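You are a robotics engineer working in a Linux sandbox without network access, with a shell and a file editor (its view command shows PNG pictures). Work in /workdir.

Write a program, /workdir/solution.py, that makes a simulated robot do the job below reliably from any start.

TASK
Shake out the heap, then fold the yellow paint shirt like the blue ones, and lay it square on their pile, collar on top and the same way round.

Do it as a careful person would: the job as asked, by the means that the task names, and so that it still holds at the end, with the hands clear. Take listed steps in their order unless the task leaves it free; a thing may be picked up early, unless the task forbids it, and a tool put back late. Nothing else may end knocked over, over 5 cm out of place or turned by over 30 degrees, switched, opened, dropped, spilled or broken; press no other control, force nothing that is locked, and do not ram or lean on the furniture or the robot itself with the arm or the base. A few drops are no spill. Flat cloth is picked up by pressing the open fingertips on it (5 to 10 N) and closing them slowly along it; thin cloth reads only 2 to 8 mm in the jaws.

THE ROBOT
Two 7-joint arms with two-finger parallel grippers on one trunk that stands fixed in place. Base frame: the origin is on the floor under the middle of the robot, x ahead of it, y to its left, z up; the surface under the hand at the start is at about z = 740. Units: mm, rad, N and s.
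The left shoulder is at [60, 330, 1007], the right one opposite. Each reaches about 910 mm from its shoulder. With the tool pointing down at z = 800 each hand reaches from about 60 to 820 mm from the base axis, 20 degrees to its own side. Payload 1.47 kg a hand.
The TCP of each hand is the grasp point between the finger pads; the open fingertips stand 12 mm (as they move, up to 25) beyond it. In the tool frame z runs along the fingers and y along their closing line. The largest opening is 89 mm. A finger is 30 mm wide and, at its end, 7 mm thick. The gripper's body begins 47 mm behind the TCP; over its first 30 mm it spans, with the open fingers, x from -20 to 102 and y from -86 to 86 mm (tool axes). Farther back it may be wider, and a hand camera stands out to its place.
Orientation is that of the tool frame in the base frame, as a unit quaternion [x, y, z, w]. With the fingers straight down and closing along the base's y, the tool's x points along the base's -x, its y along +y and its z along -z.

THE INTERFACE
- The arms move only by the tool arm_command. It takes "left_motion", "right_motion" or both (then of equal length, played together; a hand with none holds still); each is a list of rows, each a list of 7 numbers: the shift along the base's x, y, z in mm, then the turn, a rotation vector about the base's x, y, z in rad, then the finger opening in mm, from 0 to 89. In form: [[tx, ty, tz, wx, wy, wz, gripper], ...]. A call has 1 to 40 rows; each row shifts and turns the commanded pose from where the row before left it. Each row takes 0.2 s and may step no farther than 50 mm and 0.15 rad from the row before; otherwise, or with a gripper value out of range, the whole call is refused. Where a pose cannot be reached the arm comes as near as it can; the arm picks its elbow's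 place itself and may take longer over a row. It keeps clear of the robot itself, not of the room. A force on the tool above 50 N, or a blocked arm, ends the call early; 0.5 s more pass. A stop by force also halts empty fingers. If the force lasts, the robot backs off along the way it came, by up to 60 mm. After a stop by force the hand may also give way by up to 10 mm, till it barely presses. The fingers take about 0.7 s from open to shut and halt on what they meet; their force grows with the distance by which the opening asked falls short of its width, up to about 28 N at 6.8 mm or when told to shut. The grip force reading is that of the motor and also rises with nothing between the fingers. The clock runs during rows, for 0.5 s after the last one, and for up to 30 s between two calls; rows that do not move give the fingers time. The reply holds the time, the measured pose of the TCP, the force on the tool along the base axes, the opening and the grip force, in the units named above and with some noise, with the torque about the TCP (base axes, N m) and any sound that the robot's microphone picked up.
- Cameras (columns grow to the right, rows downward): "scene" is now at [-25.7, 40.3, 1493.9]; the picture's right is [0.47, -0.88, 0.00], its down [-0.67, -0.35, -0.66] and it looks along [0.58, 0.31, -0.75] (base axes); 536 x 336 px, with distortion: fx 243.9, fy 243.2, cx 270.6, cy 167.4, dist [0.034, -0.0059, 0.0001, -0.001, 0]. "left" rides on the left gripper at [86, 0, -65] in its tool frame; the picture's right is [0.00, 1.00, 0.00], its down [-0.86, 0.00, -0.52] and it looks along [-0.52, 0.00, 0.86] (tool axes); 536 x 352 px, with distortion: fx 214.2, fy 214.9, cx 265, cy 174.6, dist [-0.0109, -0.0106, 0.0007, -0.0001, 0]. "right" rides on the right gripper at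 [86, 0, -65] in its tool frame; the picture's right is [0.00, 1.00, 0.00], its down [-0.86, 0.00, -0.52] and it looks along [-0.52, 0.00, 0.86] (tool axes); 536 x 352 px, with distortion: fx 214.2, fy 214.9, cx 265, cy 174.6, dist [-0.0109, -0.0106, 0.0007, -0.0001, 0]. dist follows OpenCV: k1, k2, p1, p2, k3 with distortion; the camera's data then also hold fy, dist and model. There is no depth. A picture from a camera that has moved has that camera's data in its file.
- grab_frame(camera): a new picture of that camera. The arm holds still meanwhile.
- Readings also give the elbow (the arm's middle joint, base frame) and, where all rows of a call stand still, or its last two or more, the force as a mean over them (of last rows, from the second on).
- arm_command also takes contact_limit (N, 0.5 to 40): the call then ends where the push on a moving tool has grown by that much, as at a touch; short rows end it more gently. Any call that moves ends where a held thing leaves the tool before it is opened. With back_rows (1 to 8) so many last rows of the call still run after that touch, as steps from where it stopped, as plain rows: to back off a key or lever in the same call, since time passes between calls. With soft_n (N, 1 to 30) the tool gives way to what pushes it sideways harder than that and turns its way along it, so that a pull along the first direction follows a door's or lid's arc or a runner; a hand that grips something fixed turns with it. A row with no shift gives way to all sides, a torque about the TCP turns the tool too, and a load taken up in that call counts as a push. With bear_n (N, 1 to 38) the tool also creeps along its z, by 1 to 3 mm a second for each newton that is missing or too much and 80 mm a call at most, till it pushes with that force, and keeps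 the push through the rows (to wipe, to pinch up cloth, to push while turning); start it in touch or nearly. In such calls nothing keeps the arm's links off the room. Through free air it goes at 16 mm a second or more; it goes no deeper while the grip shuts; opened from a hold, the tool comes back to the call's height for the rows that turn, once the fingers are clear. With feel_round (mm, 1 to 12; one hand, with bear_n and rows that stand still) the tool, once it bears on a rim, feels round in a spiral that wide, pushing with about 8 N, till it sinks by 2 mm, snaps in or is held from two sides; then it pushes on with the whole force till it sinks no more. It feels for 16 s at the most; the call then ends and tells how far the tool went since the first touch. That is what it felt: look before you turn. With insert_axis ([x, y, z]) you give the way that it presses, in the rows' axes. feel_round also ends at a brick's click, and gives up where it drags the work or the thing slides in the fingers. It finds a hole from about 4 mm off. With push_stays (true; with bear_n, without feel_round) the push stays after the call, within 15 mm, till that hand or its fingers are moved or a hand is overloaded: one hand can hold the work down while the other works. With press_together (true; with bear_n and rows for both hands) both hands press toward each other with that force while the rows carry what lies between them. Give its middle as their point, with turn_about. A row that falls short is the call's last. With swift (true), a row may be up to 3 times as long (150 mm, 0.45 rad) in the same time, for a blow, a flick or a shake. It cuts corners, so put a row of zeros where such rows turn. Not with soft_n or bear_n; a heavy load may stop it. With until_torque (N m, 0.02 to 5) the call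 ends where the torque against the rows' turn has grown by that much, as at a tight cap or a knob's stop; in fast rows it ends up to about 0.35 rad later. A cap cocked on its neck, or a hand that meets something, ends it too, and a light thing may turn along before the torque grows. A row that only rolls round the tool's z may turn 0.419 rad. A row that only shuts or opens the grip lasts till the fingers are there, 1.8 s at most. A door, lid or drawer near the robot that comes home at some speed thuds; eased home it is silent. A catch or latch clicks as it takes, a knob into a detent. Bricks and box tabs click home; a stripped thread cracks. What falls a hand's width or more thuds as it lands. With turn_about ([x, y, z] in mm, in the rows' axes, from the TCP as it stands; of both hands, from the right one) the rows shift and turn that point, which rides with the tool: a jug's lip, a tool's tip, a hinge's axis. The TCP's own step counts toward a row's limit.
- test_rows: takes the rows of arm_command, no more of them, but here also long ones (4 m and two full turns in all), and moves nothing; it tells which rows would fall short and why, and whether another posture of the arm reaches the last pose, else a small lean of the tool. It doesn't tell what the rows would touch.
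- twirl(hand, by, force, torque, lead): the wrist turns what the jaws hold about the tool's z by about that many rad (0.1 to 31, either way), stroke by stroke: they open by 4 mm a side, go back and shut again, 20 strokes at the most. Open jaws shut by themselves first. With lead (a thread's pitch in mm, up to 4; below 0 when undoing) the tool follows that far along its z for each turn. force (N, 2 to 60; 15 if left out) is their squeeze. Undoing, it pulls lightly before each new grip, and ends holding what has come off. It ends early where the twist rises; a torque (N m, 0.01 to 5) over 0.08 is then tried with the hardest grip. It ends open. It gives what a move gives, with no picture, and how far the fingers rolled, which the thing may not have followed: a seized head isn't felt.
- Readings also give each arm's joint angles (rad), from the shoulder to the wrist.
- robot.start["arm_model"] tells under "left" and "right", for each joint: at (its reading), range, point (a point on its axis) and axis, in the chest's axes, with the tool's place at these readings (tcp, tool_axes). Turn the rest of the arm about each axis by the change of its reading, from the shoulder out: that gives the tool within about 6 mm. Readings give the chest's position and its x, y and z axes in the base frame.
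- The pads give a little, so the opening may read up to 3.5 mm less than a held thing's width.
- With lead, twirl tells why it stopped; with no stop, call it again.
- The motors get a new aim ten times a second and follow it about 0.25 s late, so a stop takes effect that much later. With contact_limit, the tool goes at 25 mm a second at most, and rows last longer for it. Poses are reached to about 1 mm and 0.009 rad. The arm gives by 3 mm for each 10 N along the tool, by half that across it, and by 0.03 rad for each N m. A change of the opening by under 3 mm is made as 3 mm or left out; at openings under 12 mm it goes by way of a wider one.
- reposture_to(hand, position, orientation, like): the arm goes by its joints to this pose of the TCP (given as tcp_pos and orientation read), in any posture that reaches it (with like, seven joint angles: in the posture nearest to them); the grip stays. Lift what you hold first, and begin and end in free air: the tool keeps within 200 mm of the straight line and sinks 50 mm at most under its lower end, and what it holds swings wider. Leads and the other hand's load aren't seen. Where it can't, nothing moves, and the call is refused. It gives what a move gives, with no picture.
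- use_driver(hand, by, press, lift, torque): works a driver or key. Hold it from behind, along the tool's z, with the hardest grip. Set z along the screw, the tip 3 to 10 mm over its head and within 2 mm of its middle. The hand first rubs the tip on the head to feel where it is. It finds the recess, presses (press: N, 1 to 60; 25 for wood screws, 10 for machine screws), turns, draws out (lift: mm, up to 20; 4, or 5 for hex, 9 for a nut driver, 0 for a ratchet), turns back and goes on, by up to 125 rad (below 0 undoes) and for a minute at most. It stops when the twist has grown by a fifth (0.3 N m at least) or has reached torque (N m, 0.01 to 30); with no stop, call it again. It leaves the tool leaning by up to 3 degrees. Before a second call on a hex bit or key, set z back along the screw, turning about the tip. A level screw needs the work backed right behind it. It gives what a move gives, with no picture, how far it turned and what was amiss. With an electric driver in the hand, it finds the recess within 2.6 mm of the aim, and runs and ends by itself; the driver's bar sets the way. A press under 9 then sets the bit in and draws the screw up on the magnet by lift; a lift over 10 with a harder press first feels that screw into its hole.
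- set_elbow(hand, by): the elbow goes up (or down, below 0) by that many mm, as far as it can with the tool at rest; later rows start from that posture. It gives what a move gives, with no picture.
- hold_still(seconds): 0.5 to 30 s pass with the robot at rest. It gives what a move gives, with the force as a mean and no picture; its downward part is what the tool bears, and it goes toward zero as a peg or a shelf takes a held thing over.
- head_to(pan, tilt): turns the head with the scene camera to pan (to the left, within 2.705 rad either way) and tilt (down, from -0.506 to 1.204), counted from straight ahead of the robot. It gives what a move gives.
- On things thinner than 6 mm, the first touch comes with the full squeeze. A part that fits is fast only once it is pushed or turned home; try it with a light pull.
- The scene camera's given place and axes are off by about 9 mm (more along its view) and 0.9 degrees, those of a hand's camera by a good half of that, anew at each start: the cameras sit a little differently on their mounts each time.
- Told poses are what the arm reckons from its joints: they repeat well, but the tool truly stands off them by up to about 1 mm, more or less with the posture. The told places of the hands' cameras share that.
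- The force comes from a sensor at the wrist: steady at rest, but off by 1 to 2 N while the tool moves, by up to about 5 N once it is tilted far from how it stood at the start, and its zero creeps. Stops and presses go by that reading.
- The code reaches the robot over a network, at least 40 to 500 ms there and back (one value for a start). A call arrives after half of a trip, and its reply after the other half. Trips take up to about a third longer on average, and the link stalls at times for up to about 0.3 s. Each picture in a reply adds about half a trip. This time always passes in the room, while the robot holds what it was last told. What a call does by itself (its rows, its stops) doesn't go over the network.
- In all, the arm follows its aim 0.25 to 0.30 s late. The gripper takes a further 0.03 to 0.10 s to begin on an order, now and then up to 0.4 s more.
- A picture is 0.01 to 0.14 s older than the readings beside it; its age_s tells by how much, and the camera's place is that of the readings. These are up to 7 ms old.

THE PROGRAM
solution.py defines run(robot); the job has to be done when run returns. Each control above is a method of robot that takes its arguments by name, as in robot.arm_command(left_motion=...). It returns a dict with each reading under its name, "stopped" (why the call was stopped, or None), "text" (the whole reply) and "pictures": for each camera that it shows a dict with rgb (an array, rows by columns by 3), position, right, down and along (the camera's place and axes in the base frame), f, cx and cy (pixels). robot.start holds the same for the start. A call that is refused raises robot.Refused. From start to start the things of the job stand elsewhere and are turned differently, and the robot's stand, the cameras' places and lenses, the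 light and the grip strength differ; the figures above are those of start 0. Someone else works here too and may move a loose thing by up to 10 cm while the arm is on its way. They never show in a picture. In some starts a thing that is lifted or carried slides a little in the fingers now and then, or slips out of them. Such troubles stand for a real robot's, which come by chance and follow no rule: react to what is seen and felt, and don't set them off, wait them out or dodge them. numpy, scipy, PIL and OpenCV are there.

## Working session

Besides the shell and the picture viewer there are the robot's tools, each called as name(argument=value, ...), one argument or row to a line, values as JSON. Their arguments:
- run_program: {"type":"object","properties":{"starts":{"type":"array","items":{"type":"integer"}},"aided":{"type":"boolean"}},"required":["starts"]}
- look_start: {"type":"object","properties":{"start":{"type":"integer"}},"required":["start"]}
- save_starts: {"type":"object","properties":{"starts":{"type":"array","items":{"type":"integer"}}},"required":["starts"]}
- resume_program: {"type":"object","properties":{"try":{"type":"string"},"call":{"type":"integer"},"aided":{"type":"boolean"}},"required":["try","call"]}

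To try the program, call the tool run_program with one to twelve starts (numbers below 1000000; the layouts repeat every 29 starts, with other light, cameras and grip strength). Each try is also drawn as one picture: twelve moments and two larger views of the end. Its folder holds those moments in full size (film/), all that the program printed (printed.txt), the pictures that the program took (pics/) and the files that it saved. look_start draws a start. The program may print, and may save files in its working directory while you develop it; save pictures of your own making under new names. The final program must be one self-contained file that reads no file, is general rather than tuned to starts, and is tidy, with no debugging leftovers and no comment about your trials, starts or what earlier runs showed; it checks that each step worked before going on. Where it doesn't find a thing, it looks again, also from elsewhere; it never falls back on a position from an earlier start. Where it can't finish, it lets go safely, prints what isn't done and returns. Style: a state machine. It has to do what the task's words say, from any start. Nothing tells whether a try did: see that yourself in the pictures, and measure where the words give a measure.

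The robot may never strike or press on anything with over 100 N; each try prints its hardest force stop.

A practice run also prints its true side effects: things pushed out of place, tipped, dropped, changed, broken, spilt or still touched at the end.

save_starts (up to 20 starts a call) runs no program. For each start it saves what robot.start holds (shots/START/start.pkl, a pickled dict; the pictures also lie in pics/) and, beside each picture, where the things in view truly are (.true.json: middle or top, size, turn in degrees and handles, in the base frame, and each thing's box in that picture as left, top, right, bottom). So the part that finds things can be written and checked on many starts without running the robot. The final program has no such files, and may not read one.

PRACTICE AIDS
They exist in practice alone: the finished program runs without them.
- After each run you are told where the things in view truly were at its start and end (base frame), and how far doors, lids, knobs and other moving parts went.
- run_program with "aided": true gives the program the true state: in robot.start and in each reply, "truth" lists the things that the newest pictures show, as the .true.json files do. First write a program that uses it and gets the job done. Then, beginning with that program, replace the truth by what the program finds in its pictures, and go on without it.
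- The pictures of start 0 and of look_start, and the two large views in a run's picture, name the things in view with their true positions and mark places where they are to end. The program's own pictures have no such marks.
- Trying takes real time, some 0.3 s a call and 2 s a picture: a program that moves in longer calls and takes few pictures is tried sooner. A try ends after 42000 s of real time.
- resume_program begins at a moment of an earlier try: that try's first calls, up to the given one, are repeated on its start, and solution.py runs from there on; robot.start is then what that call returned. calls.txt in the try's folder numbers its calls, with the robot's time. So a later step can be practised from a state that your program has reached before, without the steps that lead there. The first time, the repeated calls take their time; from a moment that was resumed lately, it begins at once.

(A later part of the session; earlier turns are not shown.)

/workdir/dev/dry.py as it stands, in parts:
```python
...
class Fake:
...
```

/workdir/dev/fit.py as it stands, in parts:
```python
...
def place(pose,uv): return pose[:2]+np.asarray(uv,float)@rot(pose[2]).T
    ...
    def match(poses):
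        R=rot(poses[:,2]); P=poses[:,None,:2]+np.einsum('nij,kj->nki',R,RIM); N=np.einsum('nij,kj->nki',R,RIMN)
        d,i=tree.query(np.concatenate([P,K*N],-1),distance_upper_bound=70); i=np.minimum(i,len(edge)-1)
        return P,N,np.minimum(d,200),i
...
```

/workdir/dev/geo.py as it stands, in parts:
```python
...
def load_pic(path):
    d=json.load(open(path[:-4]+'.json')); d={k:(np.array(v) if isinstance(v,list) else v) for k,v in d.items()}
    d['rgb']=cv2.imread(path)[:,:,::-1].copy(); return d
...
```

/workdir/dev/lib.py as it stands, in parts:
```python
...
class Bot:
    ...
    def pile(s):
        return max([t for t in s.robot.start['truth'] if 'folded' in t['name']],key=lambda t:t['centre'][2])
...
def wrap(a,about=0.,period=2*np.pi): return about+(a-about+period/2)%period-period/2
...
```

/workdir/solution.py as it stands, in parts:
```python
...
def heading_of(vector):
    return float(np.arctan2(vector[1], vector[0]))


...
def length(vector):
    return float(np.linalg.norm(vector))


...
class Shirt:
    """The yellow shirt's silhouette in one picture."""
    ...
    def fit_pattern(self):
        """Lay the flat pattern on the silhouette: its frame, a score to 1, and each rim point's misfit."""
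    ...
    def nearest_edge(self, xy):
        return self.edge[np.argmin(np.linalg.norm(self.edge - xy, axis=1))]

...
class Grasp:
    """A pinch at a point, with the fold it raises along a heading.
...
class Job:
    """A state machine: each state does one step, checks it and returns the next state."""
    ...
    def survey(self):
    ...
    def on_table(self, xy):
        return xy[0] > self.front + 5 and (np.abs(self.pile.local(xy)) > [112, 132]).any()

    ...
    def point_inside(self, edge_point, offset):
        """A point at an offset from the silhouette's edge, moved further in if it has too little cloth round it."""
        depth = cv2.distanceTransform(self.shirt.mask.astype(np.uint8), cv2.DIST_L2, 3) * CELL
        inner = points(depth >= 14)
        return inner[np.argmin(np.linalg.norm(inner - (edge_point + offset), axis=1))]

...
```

View /workdir/dev/v.png

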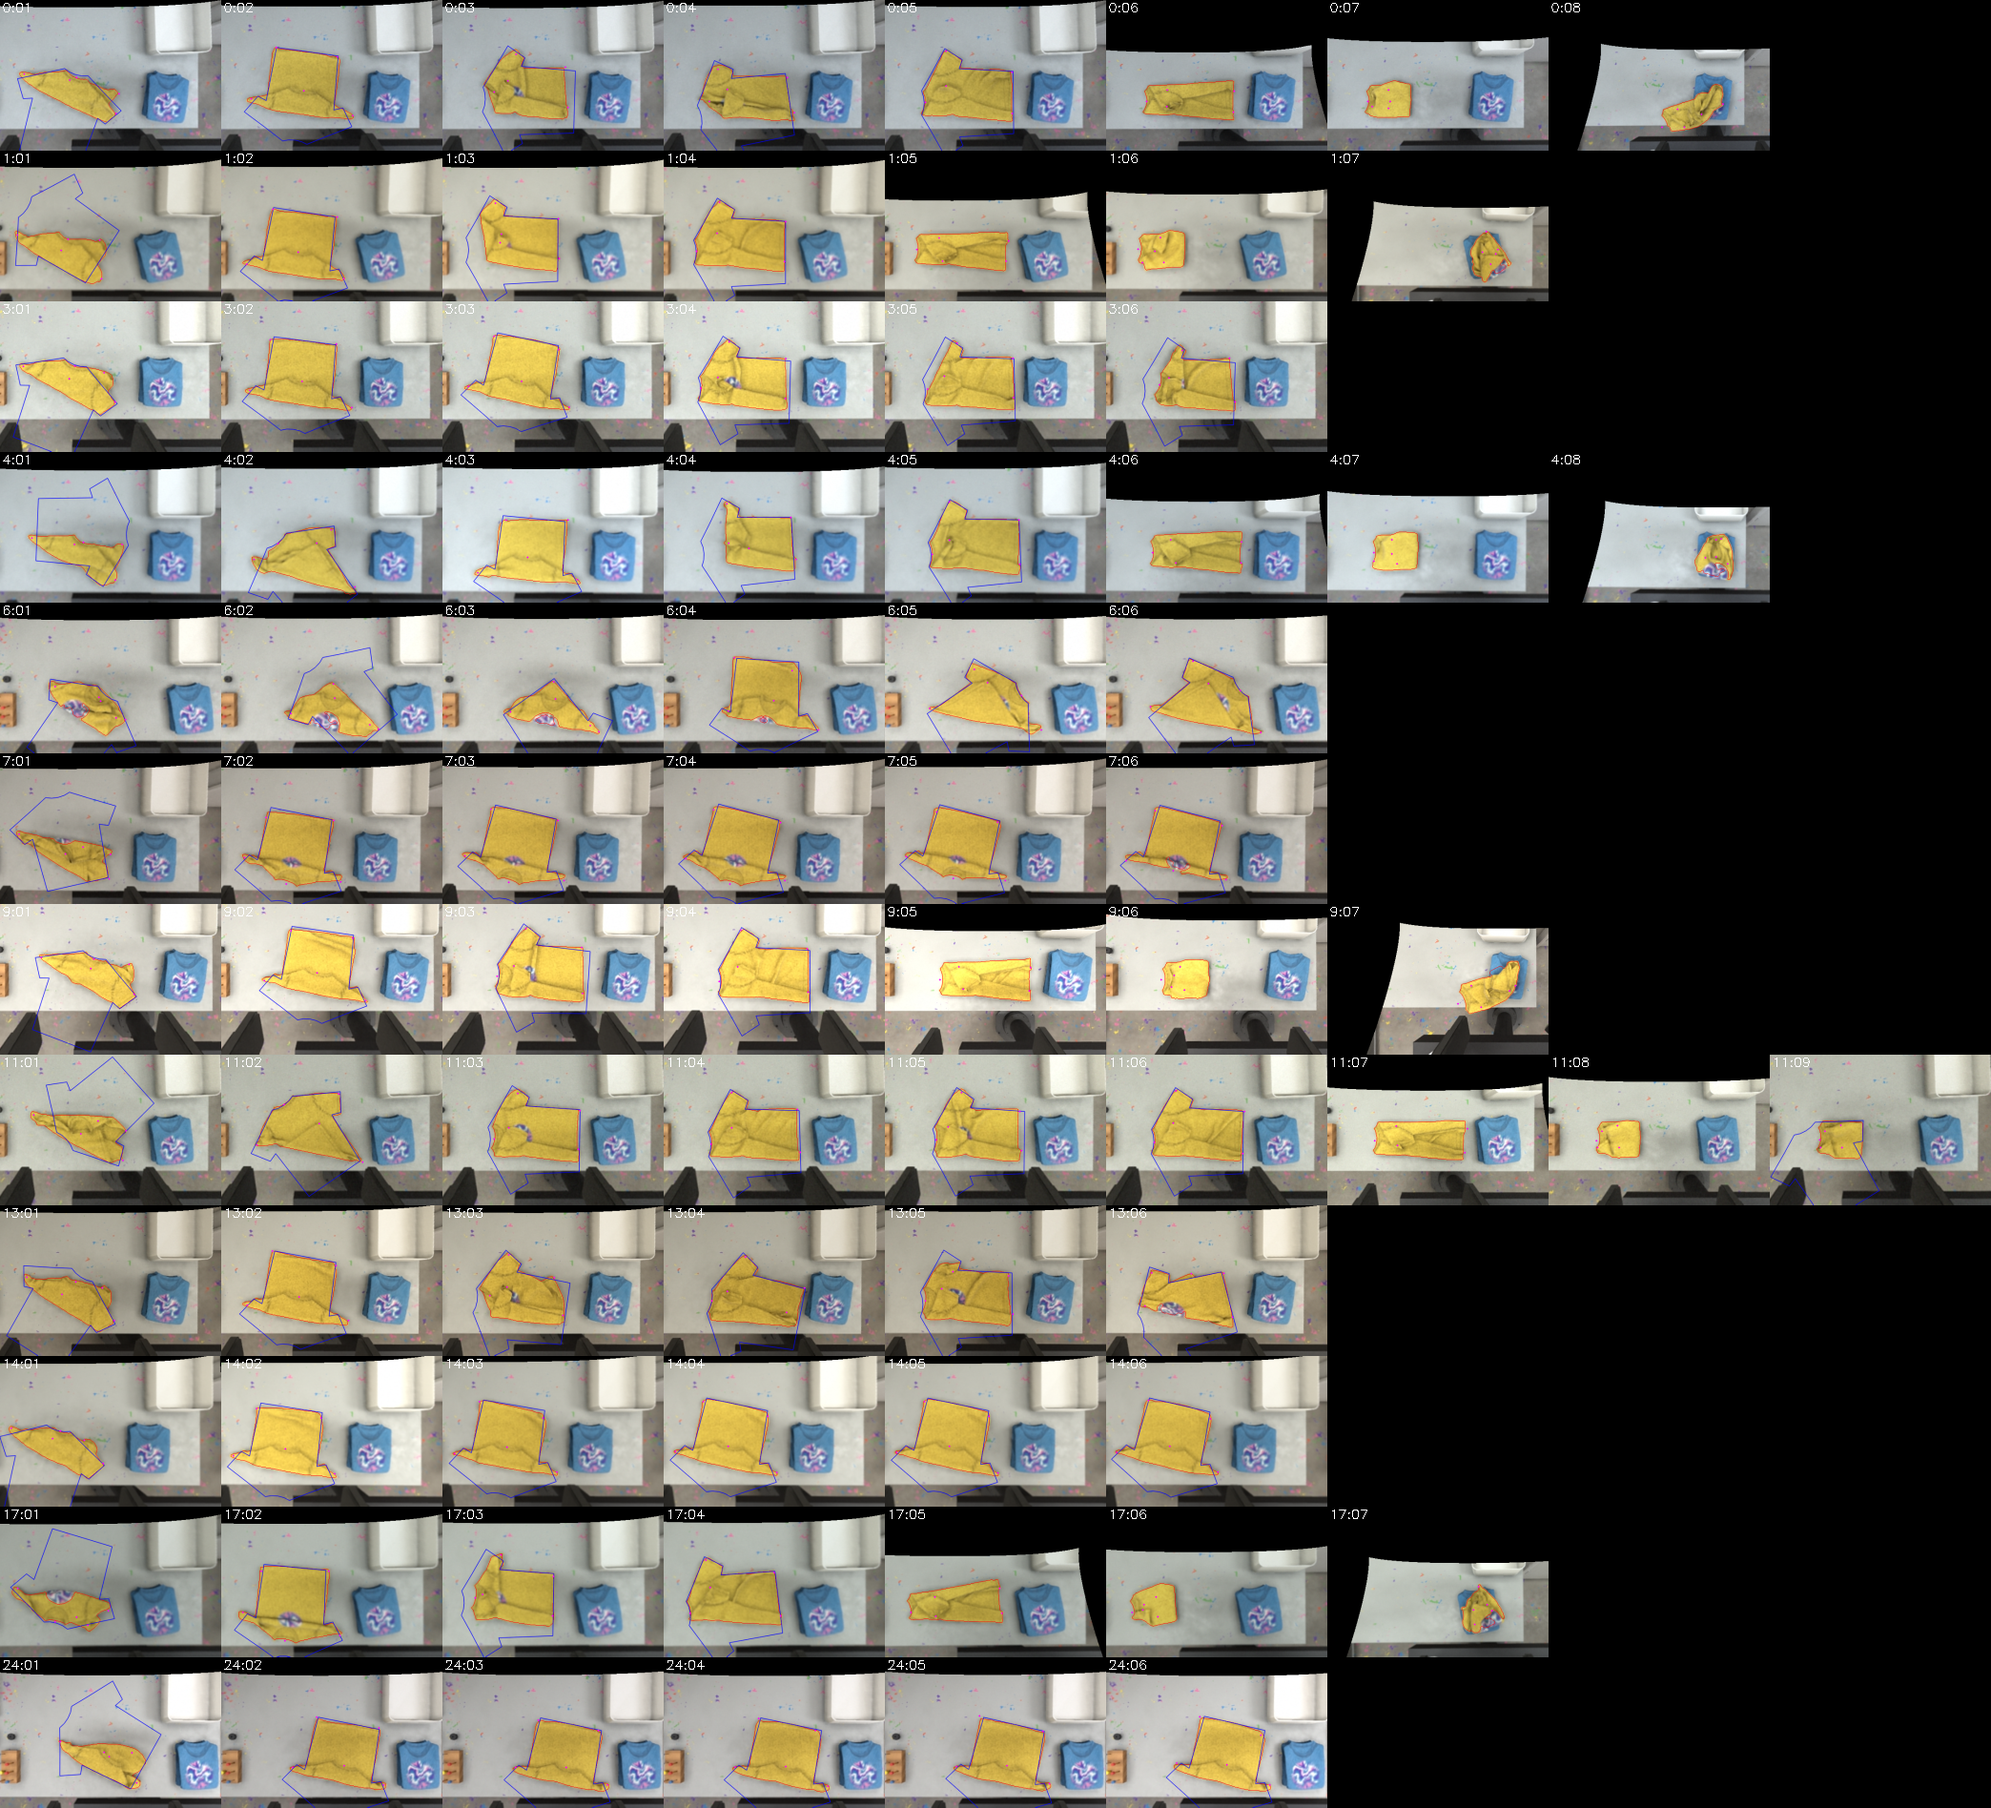

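```bash
cd /workdir
for s in 0 1 4 9 11 17; do echo == $s; grep '##' runs/007_start$s/detail.txt | grep -E 'score|strip|parcel|stacked|shares|span|interr' | tail -9 | cut -c1-170; done
python3 - <<'EOF'
import cv2,numpy as np,glob
rows=[]
for s,ks in((0,(5,6,7,8)),(1,(4,5,6,7)),(4,(5,6,7,8)),(9,(4,5,6,7)),(11,(6,7,8,9)),(17,(4,5,6,7))):
    rows.append(np.hstack([cv2.imread(f'/workdir/runs/007_start{s}/top_{k:02d}.png')[60:330,40:] for k in ks]))
cv2.imwrite('/workdir/dev/v.png',np.vstack(rows))
EOF
```

```text
== 0
##  span 434.78288976147746
##  shares [1.   1.   0.88 0.37] near [ 70.  54.  33.  21. -21.]
## <4> score 0.40 area 80908 print 0 heading 98
##  span 340.45550850178614
##  shares [1. 1. 1. 1.] near [87. 79. 68. 58. 61.]
## <5> score 0.51 area 97496 print 0 heading 90
## <6> strip 154 x 418 [[-91.0, 91.0], [-84.0, 84.0], [-77.0, 77.0], [-70.0, 70.0], [-69.0, 68.0]]
## <7> parcel 163 x 218 pile [396.55389404  39.43075943] -7.125015258789061
## <8> stacked 121 x 305 off [-61. -67.] turn -56
== 1
##  span 309.0085762065805
##  shares [1.   1.   0.75 0.  ] near [ 95.  87.  73.  60. -84.]
## <3> score 0.42 area 87172 print 56 heading 90
##  span 326.5225707849077
##  shares [1. 1. 1. 1.] near [89. 79. 69. 63. 61.]
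## <4> score 0.53 area 99392 print 0 heading 90
## <5> strip 154 x 420 [[-91.0, 87.0], [-83.0, 85.0], [-76.0, 76.0], [-71.0, 72.0], [-71.0, 67.0]]
## <6> parcel 164 x 222 pile [361.41156006  71.30686951] 12.264774322509762
## <7> stacked 156 x 197 off [17.  1.] turn 8
== 4
##  span 334.21112556331667
##  shares [1.  1.  0.5 0. ] near [105.  87.  74.  55.  -0.]
## <4> score 0.38 area 77704 print 0 heading 93
##  span 336.55805885161624
##  shares [1. 1. 1. 1.] near [109.  95.  79.  67.  67.]
## <5> score 0.54 area 102968 print 0 heading 92
## <6> strip 170 x 417 [[-97.0, 95.0], [-91.0, 93.0], [-83.0, 83.0], [-78.0, 80.0], [-76.0, 72.0]]
## <7> parcel 171 x 218 pile [368.38320923  19.20667267] -3.2704925537109313
## <8> stacked 166 x 196 off [2. 4.] turn -7
== 9
##  span 348.9681134455859
##  shares [0.16 0.7  0.92 1.  ] near [92. 92. 87. 88. 90.]
## <3> score 0.43 area 102080 print 876 heading 86
##  span 337.10585385194537
##  shares [1. 1. 1. 1.] near [97. 85. 74. 73. 72.]
## <4> score 0.53 area 103332 print 0 heading 90
## <5> strip 166 x 417 [[-97.0, 96.0], [-91.0, 89.0], [-81.0, 84.0], [-79.0, 78.0], [-79.0, 75.0]]
## <6> parcel 177 x 221 pile [514.16217041 -40.22032928] -8.652542114257791
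## <7> stacked 146 x 312 off [-54. -59.] turn -50
== 11
## <5> score 0.40 area 95392 print 224 heading 89
##  span 328.5142744298676
##  shares [1. 1. 1. 1.] near [86. 79. 70. 66. 67.]
## <6> score 0.54 area 100576 print 0 heading 89
## <7> strip 164 x 418 [[-90.0, 91.0], [-88.0, 88.0], [-81.0, 82.0], [-77.0, 77.0], [-77.0, 75.0]]
## <8> parcel 169 x 204 pile [454.14227295  12.52989197] 5.527540206909177
##  interrupted the cloth is not in the fingers
##  shares [0.   0.04 0.75 0.37] near [ -0.  -0. -59.   2. -39.]
## <9> score 0.18 area 33340 print 0 heading 31
== 17
##  span 348.6458773983098
##  shares [1.   1.   0.25 0.  ] near [101.  93.  79.  74.  76.]
## <3> score 0.33 area 90384 print 516 heading 89
##  span 349.2117461395522
##  shares [1.   1.   1.   0.89] near [101.  86.  68.  48.  39.]
## <4> score 0.54 area 99372 print 0 heading 97
## <5> strip 162 x 427 [[-99.0, 100.0], [-89.0, 91.0], [-81.0, 79.0], [-69.0, 68.0], [-62.0, 63.0]]
## <6> parcel 180 x 209 pile [367.81082153  91.13514709] 9.462321281433105
## <7> stacked 153 x 219 off [12.  6.] turn -12
```

View /workdir/dev/v.png

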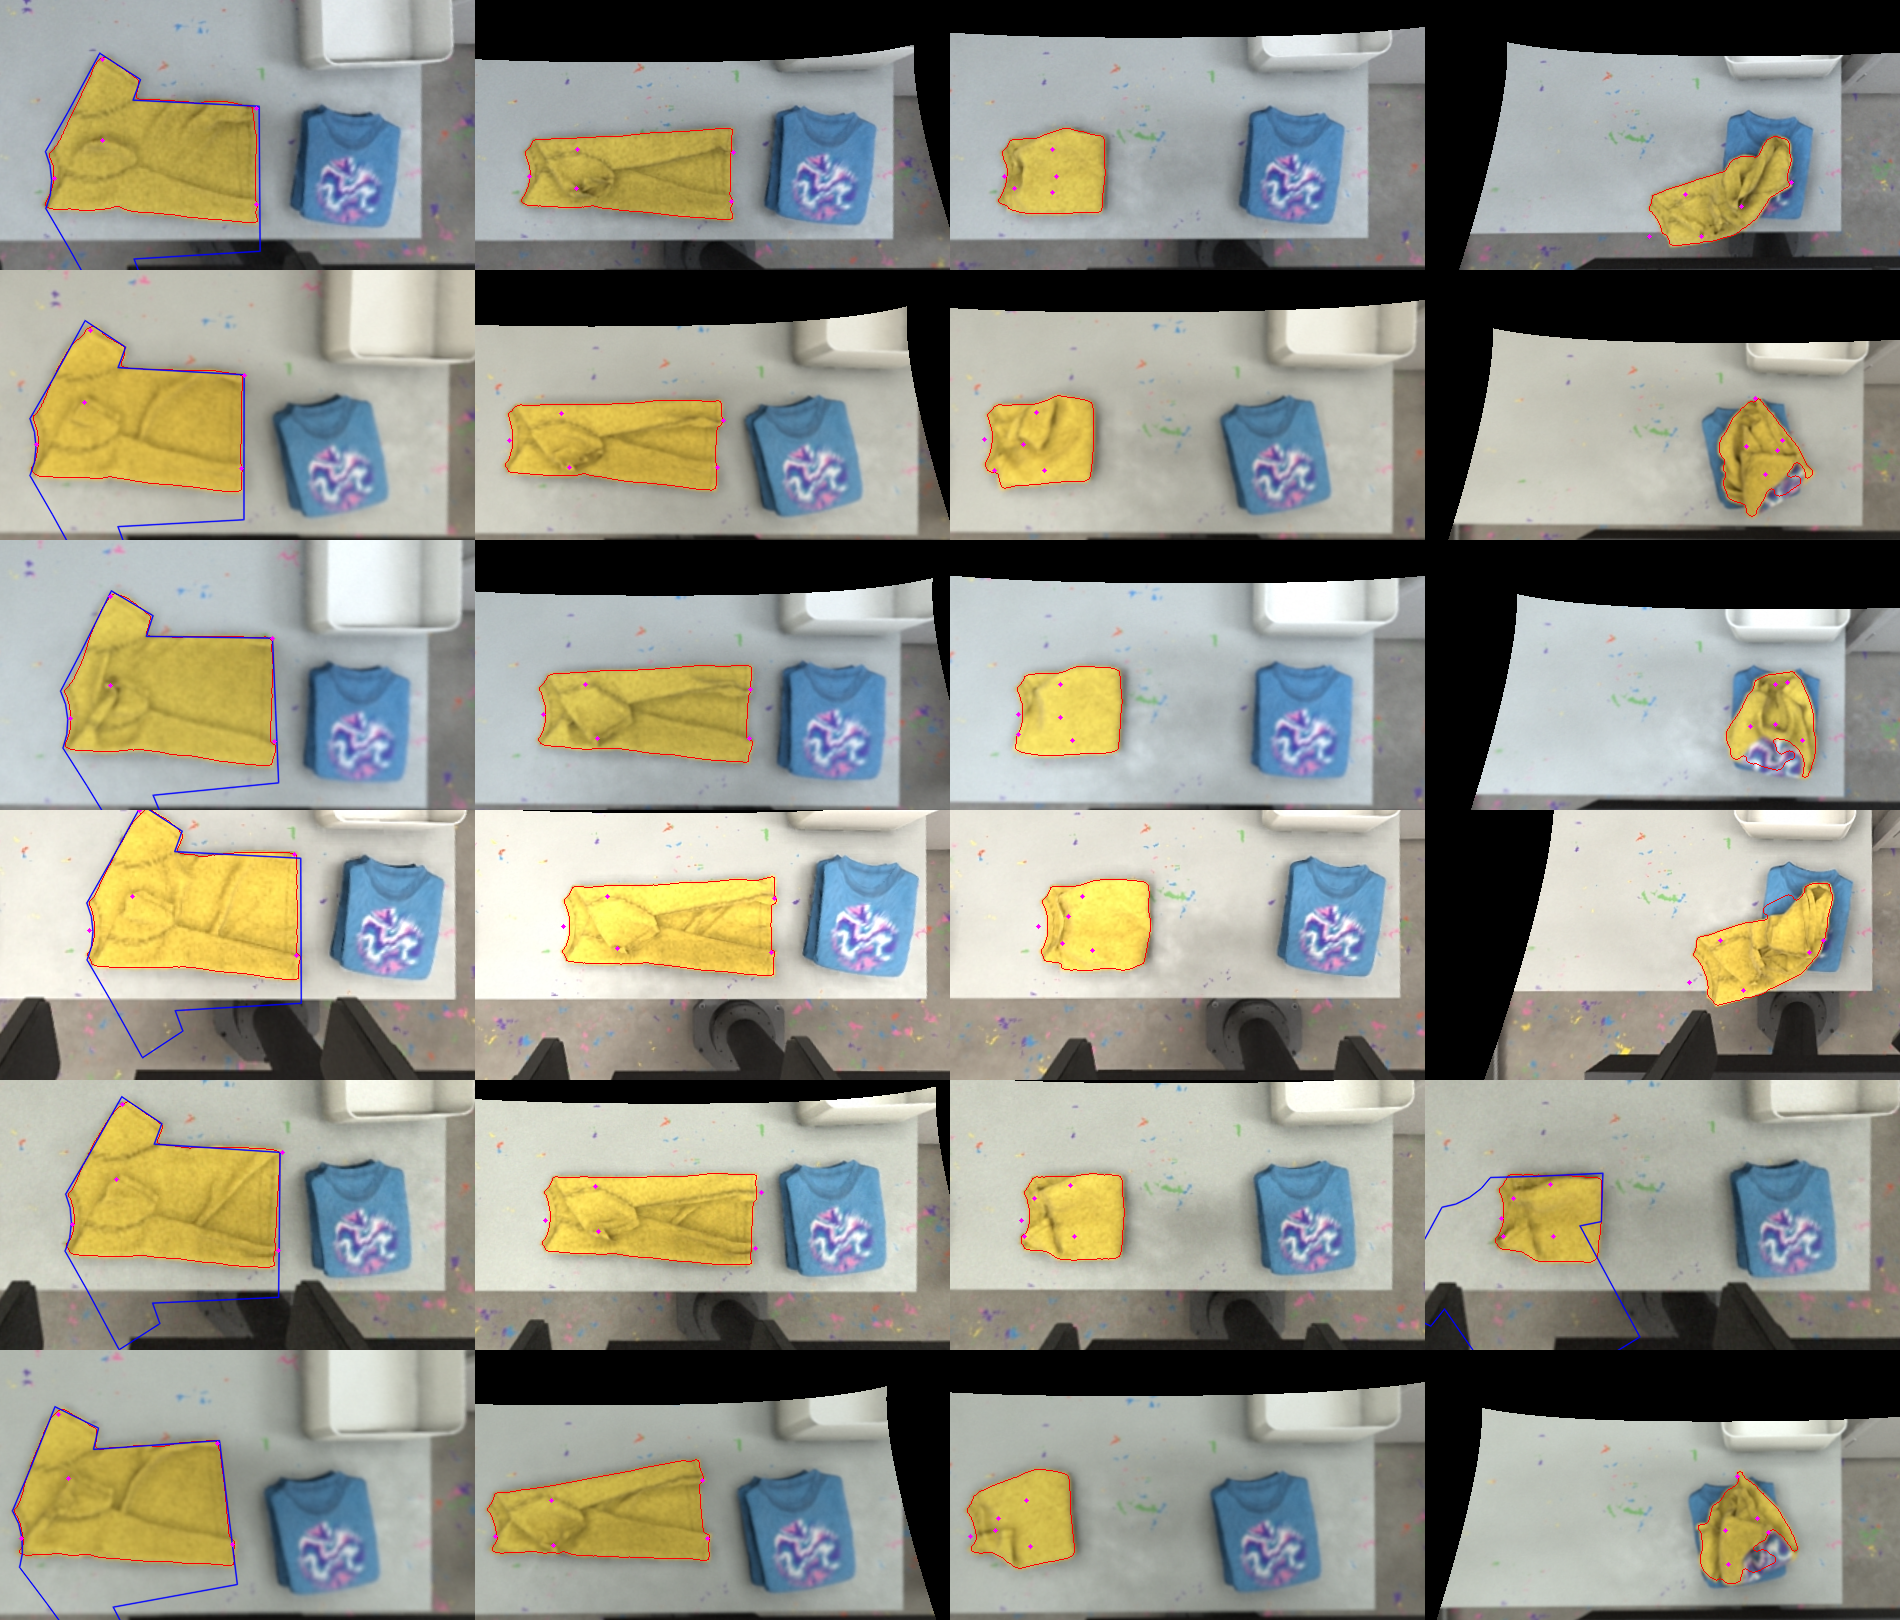

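```bash
cd /workdir && for s in 0 1 4 9 11 17; do echo == $s $(head -1 runs/007_start$s/detail.txt); python3 - $s <<'EOF'
import sys,re
L=open(f'/workdir/runs/007_start{sys.argv[1]}/detail.txt').read().split('\n')
state='';out=[];cur=''
for i,l in enumerate(L):
    if l.startswith('##') and len(l.split())==2: state=l.split()[1]
    m=re.match(r'\[(\d+)\] (\w+) real (\d+) clock ([\d.]+) rows (\d+)',l)
    if m and m[2]=='pinch' and m[5]=='9':
        w=[(x.split()[0],re.search(r'w ([\d.]+) ([\d.]+)',x).groups(),re.search(r', ([\d.]+)\] F',x)[1]) for x in L[i+1:i+3] if ' w ' in x]
        out.append(f"{m[1]} {state}: "+' '.join(f'{a} w{b[0]} f{b[1]} z{z}' for a,b,z in w))
print('\n'.join(out[-5:]))
EOF
done; ls runs/007_start4 runs/007_start4/film
```

```text
== 0 V {'tilt': 20, 'twist': 0, 'jiggle': 1, 'depth': 45, 'gape': 70, 'cant': 3}
26 lay_by_ends: l w4.5 f28.0 z767.0 r w7.7 f9.9 z768.5
34 lay_by_side: l w6.1 f4.3 z768.2 r w2.6 f11.1 z767.1
42 fold_far_side: l w3.2 f26.0 z766.7 r w2.6 f12.1 z769.3
47 fold_in_half: l w3.2 f27.7 z766.6
52 stack: l w2.6 f25.0 z769.1
== 1 V {'tilt': 10, 'twist': 0, 'jiggle': 1, 'depth': 35, 'gape': 60, 'cant': 0}
10 lay_by_ends: l w6.8 f5.3 z765.3 r w6.8 f17.4 z768.9
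26 lay_by_side: l w5.2 f3.0 z767.1 r w2.9 f28.2 z770.4
34 fold_far_side: l w3.6 f28.1 z766.3 r w2.3 f27.9 z769.6
39 fold_in_half: l w2.3 f11.5 z766.3
44 stack: l w3.2 f24.1 z770.0
== 4 V {'tilt': 20, 'twist': -40, 'jiggle': 1, 'depth': 45, 'gape': 70, 'cant': 3}
26 lay_by_side: l w3.2 f24.8 z769.2 r w3.6 f24.8 z766.9
34 lay_by_side: l w5.2 f2.5 z770.2 r w2.4 f24.9 z769.1
42 fold_far_side: l w3.2 f11.0 z766.8 r w2.8 f24.6 z767.4
47 fold_in_half: l w3.2 f24.9 z767.0
52 stack: l w3.6 f24.7 z767.8
== 9 V {'tilt': 20, 'twist': 0, 'jiggle': 2, 'depth': 45, 'gape': 70, 'cant': 3}
17 lay_by_side: l w45.6 f0.0 z769.6 r w46.7 f0.1 z774.5
26 lay_by_side: l w3.2 f27.8 z766.9 r w2.1 f27.8 z770.8
34 fold_far_side: l w3.2 f28.0 z766.5 r w3.2 f27.7 z770.6
39 fold_in_half: l w2.9 f27.8 z766.8
44 stack: l w3.6 f9.6 z771.3
== 11 V {'tilt': 20, 'twist': 0, 'jiggle': 1, 'depth': 35, 'gape': 60, 'cant': 0}
34 lay_by_side: l w3.2 f27.7 z767.1 r w2.7 f28.1 z770.3
42 lay_by_side: l w2.7 f27.9 z767.1 r w2.0 f28.4 z769.9
50 fold_far_side: l w3.2 f27.7 z766.8 r w2.7 f28.3 z769.0
55 fold_in_half: l w3.6 f27.7 z767.0
60 stack: l w0.0 f22.7 z772.2
== 17 V {'tilt': 10, 'twist': -40, 'jiggle': 1, 'depth': 35, 'gape': 60, 'cant': 0}
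17 lay_by_side: l w45.7 f0.3 z770.9 r w46.1 f0.1 z775.7
26 lay_by_side: l w4.3 f2.5 z769.4 r w2.2 f28.2 z770.8
34 fold_far_side: l w2.9 f27.7 z767.3 r w2.9 f27.6 z770.8
39 fold_in_half: l w2.9 f28.0 z766.8
44 stack: l w2.5 f28.2 z770.5
runs/007_start4:
calls.txt
detail.txt
film
film.png
pics
printed.txt
scene_012.png
scene_020.png
scene_028.png
scene_036.png
scene_053.png
scene_057.png
solution.py
top_01.png
top_02.png
top_03.png
top_04.png
top_05.png
top_06.png
top_07.png
top_08.png
truth_01.pkl
truth_02.pkl
truth_03.pkl
truth_04.pkl
truth_05.pkl
truth_06.pkl
truth_07.pkl
truth_08.pkl

runs/007_start4/film:
00_0s.png
01_14s.png
02_35s.png
03_40s.png
04_66s.png
05_73s.png
06_86s.png
07_100s.png
08_117s.png
09_132s.png
10_156s.png
11_164s.png
```

View /workdir/runs/007_start4/film.png

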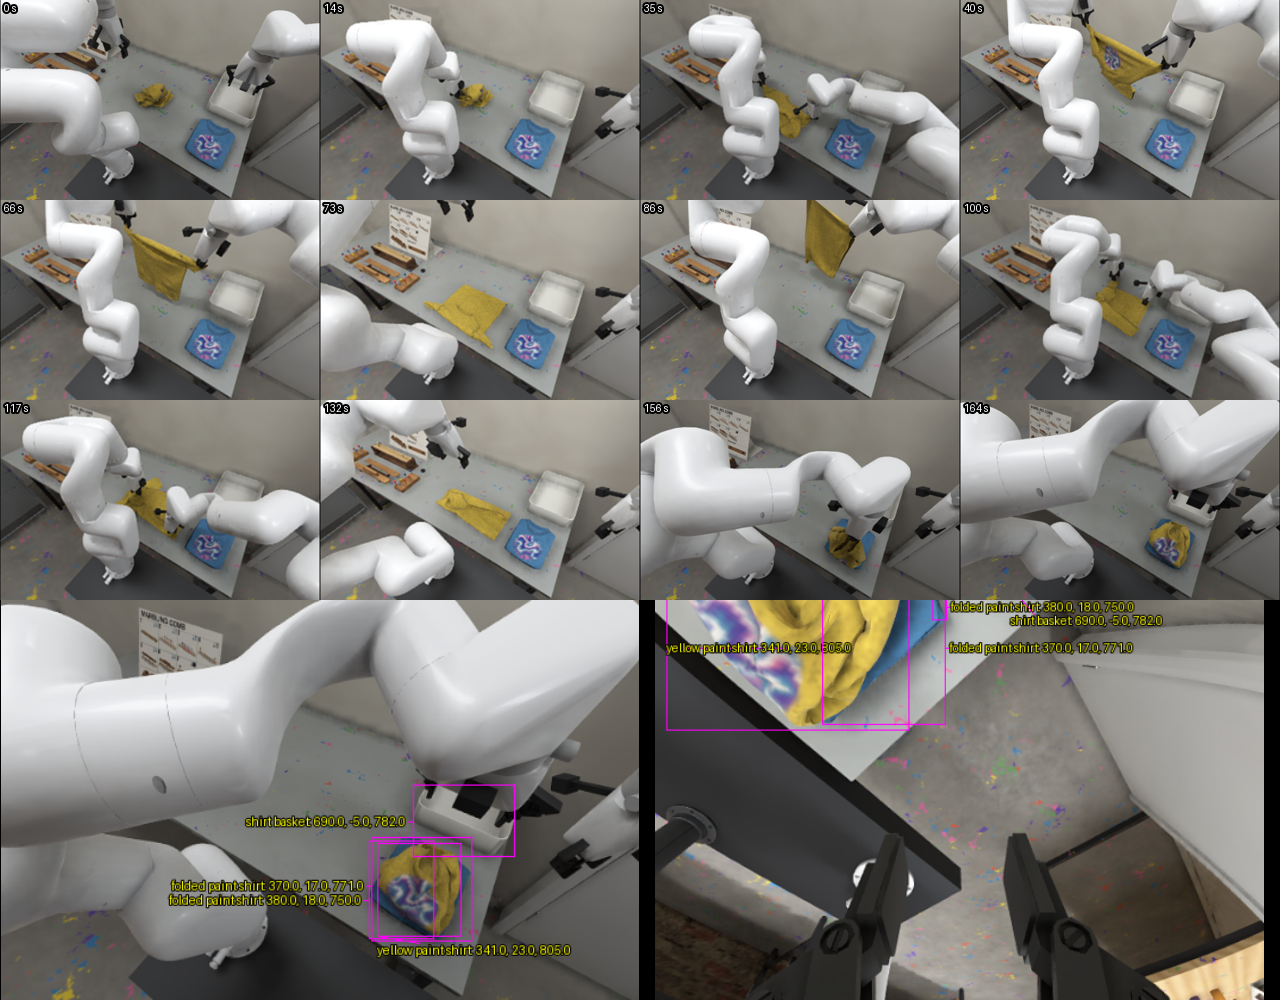

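```bash
cd /workdir && python3 - <<'EOF'
import cv2,numpy as np,glob
ims=[]
for s in (0,1,4,9,17):
    f=sorted(glob.glob(f'runs/007_start{s}/scene_*.png'))[-2]
    ims.append(cv2.resize(cv2.imread(f)[110:336,280:536],None,fx=2,fy=2,interpolation=cv2.INTER_CUBIC))
a=cv2.imread('runs/007_start4/film/10_156s.png'); print(a.shape)
ims.append(cv2.resize(a[110:336,280:536],(512,452),interpolation=cv2.INTER_CUBIC))
for f in ('runs/007_start4/film/00_0s.png','runs/007_start4/film/04_66s.png','runs/007_start4/film/03_40s.png'):
    ims.append(cv2.resize(cv2.imread(f)[0:226,280:536],(512,452),interpolation=cv2.INTER_CUBIC))
cv2.imwrite('dev/v.png',np.vstack([np.hstack(ims[i:i+3]) for i in (0,3,6)]))
EOF
```

```text
(400, 640, 3)
```

View /workdir/dev/v.png

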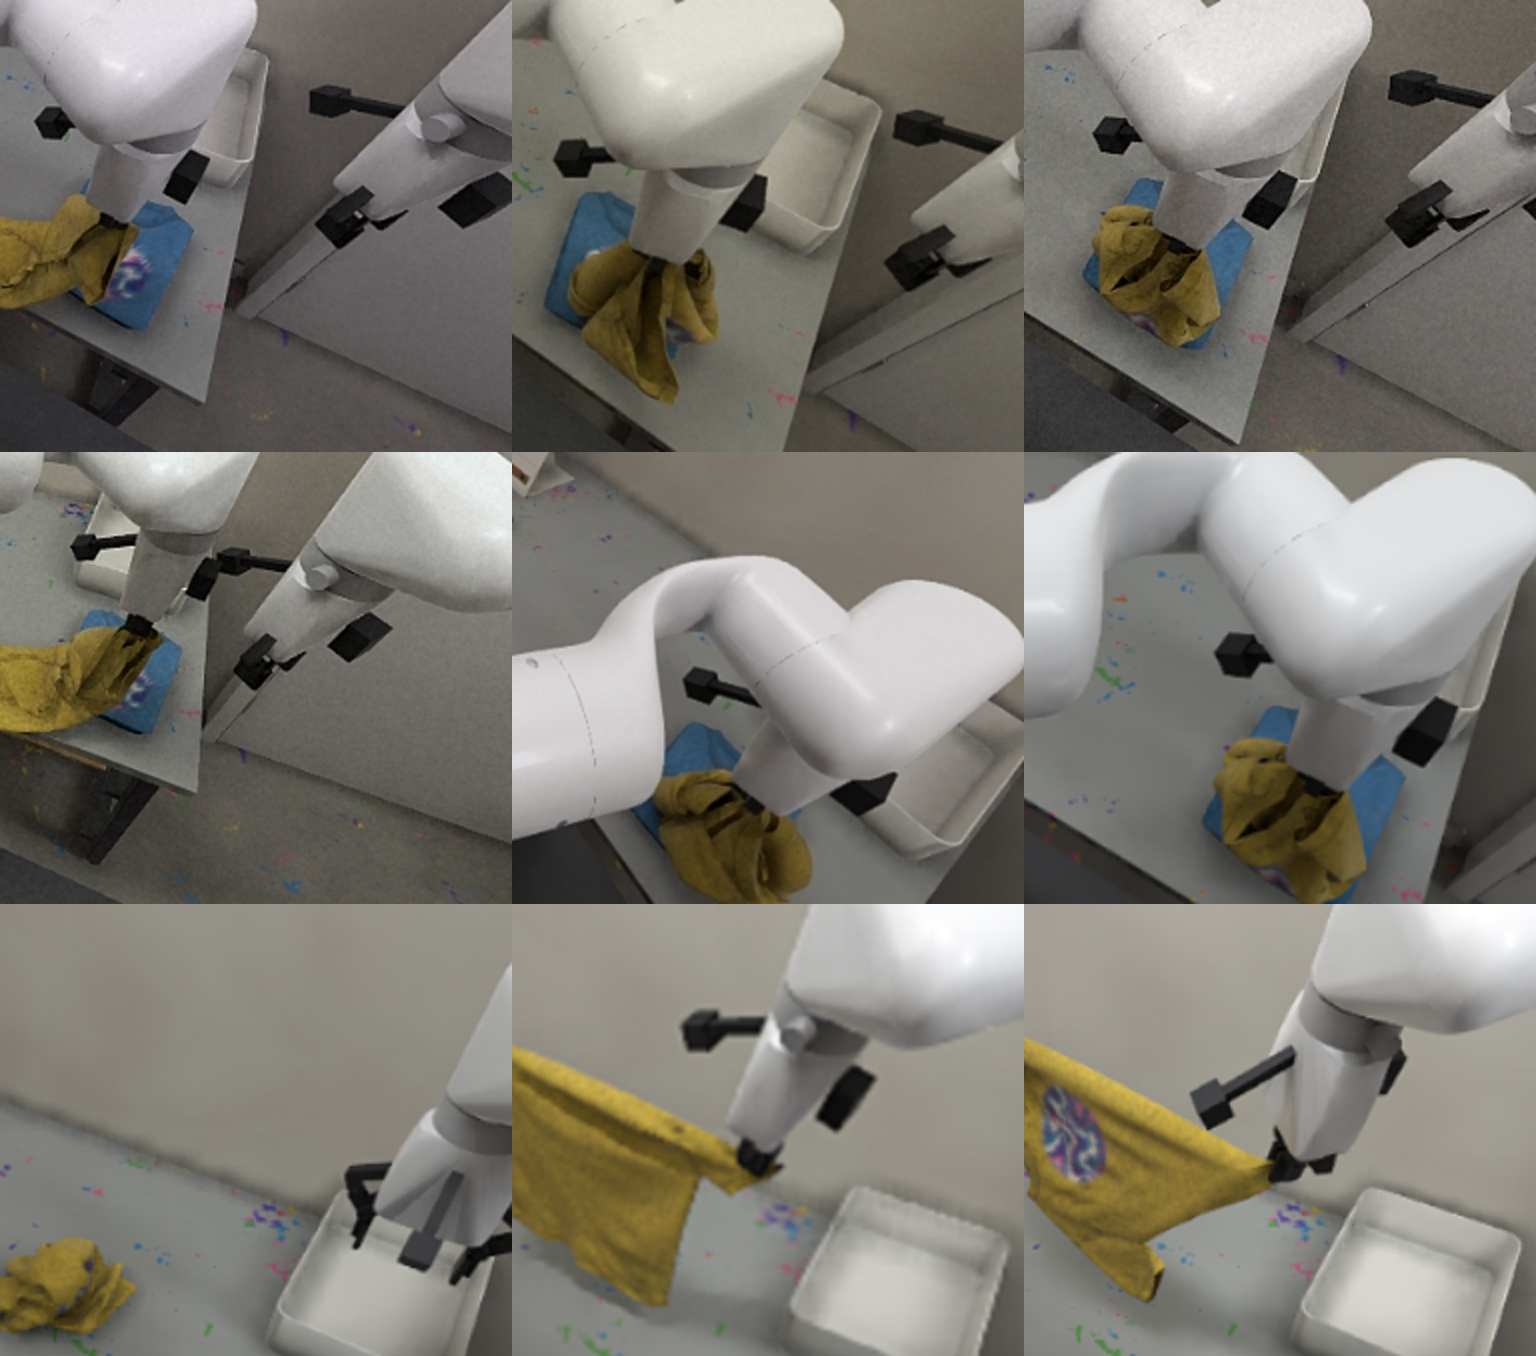

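```bash
cd /workdir
cat > dev/why.py <<'EOF'
from dry import *
def pics_of(run,st): return [load_pic(f) for f in sorted(glob.glob(f'/workdir/runs/{run}_start{st}/pics/*left.png'))[1:]]
if __name__=='__main__':
  for st,ks in ((0,(2,3)),(1,(2,)),(3,(2,3)),(4,(2,3)),(6,(4,5)),(7,(2,)),(9,(2,)),(13,(2,5)),(14,(2,)),(17,(2,)),(24,(2,))):
    pics=pics_of('007',st); F=Fake(st,pics[:1]); J=S.Job(F); J.survey()
    for k in ks:
        sh=J.shirt=S.Shirt(pics[k]); fr,sc,m=sh.fit_pattern(); J.frame=fr
        print(st,k,'front',J.front,'yP %.0f'%J.beside_pile,'score %.2f'%sc,'area',sh.area,'head %.0f'%np.degrees(fr.heading))
        for side in(1,-1):
            hem,tip=(fr.place(uv*[side,1]) for uv in(S.HEM_CORNER,S.SLEEVE_TIP)); hs,ts=sh.nearest_edge(hem),sh.nearest_edge(tip)
            at={'right':J.point_inside(hs,fr.place(S.HEM_GRIP*[side,1])-hem),'left':J.point_inside(ts,fr.place(S.SLEEVE_GRIP*[side,1])-tip)}
            g=[S.Grasp(h,at[h],fr.heading,-side*fr.u,S.wrap(np.radians(80)-fr.heading)) for h in H]; d=at['left']-at['right']
            if g[1].pose or side<0: print('    ',side,'off %.0f %.0f'%(S.length(hs-hem),S.length(ts-tip)),at,[bool(x.pose) for x in g],[J.on_table(at[h]) for h in H],'line %.0f %.0f'%(np.degrees(S.wrap(S.heading_of(d),1.57)),S.length(d)))
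EOF
cd dev && python3 why.py | sed 's/array//g' | cut -c1-170
```

```text
0 2 front 250.0 yP 150 score 0.45 area 99668.0 head 172
     -1 off 4 36 {'right': ([570., 278.]), 'left': ([310., 222.])} [True, True] [np.True_, np.True_] line 192 266
0 3 front 250.0 yP 150 score 0.32 area 86780.0 head 88
     1 off 53 32 {'right': ([498., 250.]), 'left': ([576., 472.])} [True, True] [np.True_, np.True_] line 71 235
     -1 off 80 191 {'right': ([322., 240.]), 'left': ([350., 500.])} [True, True] [np.True_, np.True_] line 84 262
1 2 front 204.0 yP 191 score 0.52 area 98932.0 head 171
     -1 off 3 42 {'right': ([528., 294.]), 'left': ([262., 258.])} [True, True] [np.True_, np.True_] line 188 268
3 2 front 300.0 yP 160 score 0.53 area 100492.0 head 173
     -1 off 2 25 {'right': ([632., 290.]), 'left': ([356., 228.])} [True, False] [np.True_, np.True_] line 193 283
3 3 front 300.0 yP 160 score 0.58 area 100364.0 head 168
     -1 off 7 35 {'right': ([622., 286.]), 'left': ([360., 248.])} [True, True] [np.True_, np.True_] line 188 265
4 2 front 200.0 yP 123 score 0.43 area 77980.0 head 38
     1 off 10 13 {'right': ([200., 200.]), 'left': ([468., 296.])} [True, True] [np.True_, np.False_] line 20 285
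     -1 off 224 111 {'right': ([252., 324.]), 'left': ([304., 590.])} [True, True] [np.True_, np.True_] line 79 271
4 3 front 200.0 yP 123 score 0.49 area 95248.0 head 175
     -1 off 7 38 {'right': ([516., 250.]), 'left': ([252., 194.])} [True, True] [np.True_, np.True_] line 192 270
6 4 front 206.0 yP 35 score 0.51 area 96612.0 head 177
     -1 off 20 9 {'right': ([546., 210.]), 'left': ([274., 112.])} [True, True] [np.True_, np.True_] line 200 289
6 5 front 206.0 yP 35 score 0.43 area 80016.0 head -59
     1 off 224 82 {'right': ([328., 392.]), 'left': ([264., 136.])} [True, True] [np.True_, np.True_] line 256 264
     -1 off 26 23 {'right': ([352., 552.]), 'left': ([536., 378.])} [True, False] [np.True_, np.True_] line -43 253
7 2 front 212.0 yP 193 score 0.49 area 100396.0 head 169
     -1 off 2 51 {'right': ([528., 306.]), 'left': ([268., 282.])} [True, True] [np.True_, np.True_] line 185 261
9 2 front 350.0 yP 72 score 0.54 area 98288.0 head 172
     -1 off 10 17 {'right': ([680., 208.]), 'left': ([410., 152.])} [True, True] [np.True_, np.True_] line 192 276
13 2 front 252.0 yP 155 score 0.48 area 98356.0 head 170
     -1 off 12 40 {'right': ([564., 300.]), 'left': ([306., 246.])} [True, True] [np.True_, np.True_] line 192 264
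13 5 front 252.0 yP 155 score 0.35 area 95428.0 head 90
     1 off 16 60 {'right': ([508., 240.]), 'left': ([550., 514.])} [True, True] [np.True_, np.True_] line 81 277
     -1 off 49 183 {'right': ([310., 244.]), 'left': ([348., 536.])} [True, True] [np.True_, np.True_] line 83 294
14 2 front 250.0 yP 223 score 0.50 area 97340.0 head 171
     -1 off 15 28 {'right': ([562., 364.]), 'left': ([298., 300.])} [True, False] [np.True_, np.True_] line 194 272
17 2 front 204.0 yP 206 score 0.54 area 111284.0 head 175
     -1 off 6 32 {'right': ([542., 334.]), 'left': ([268., 274.])} [True, True] [np.True_, np.True_] line 192 280
24 2 front 200.0 yP -9 score 0.53 area 90032.0 head 169
     1 off 8 60 {'right': ([540., 330.]), 'left': ([326., 442.])} [True, True] [np.True_, np.True_] line 152 242
     -1 off 1 59 {'right': ([498.,  88.]), 'left': ([246.,  72.])} [True, True] [np.True_, np.True_] line 184 253
```

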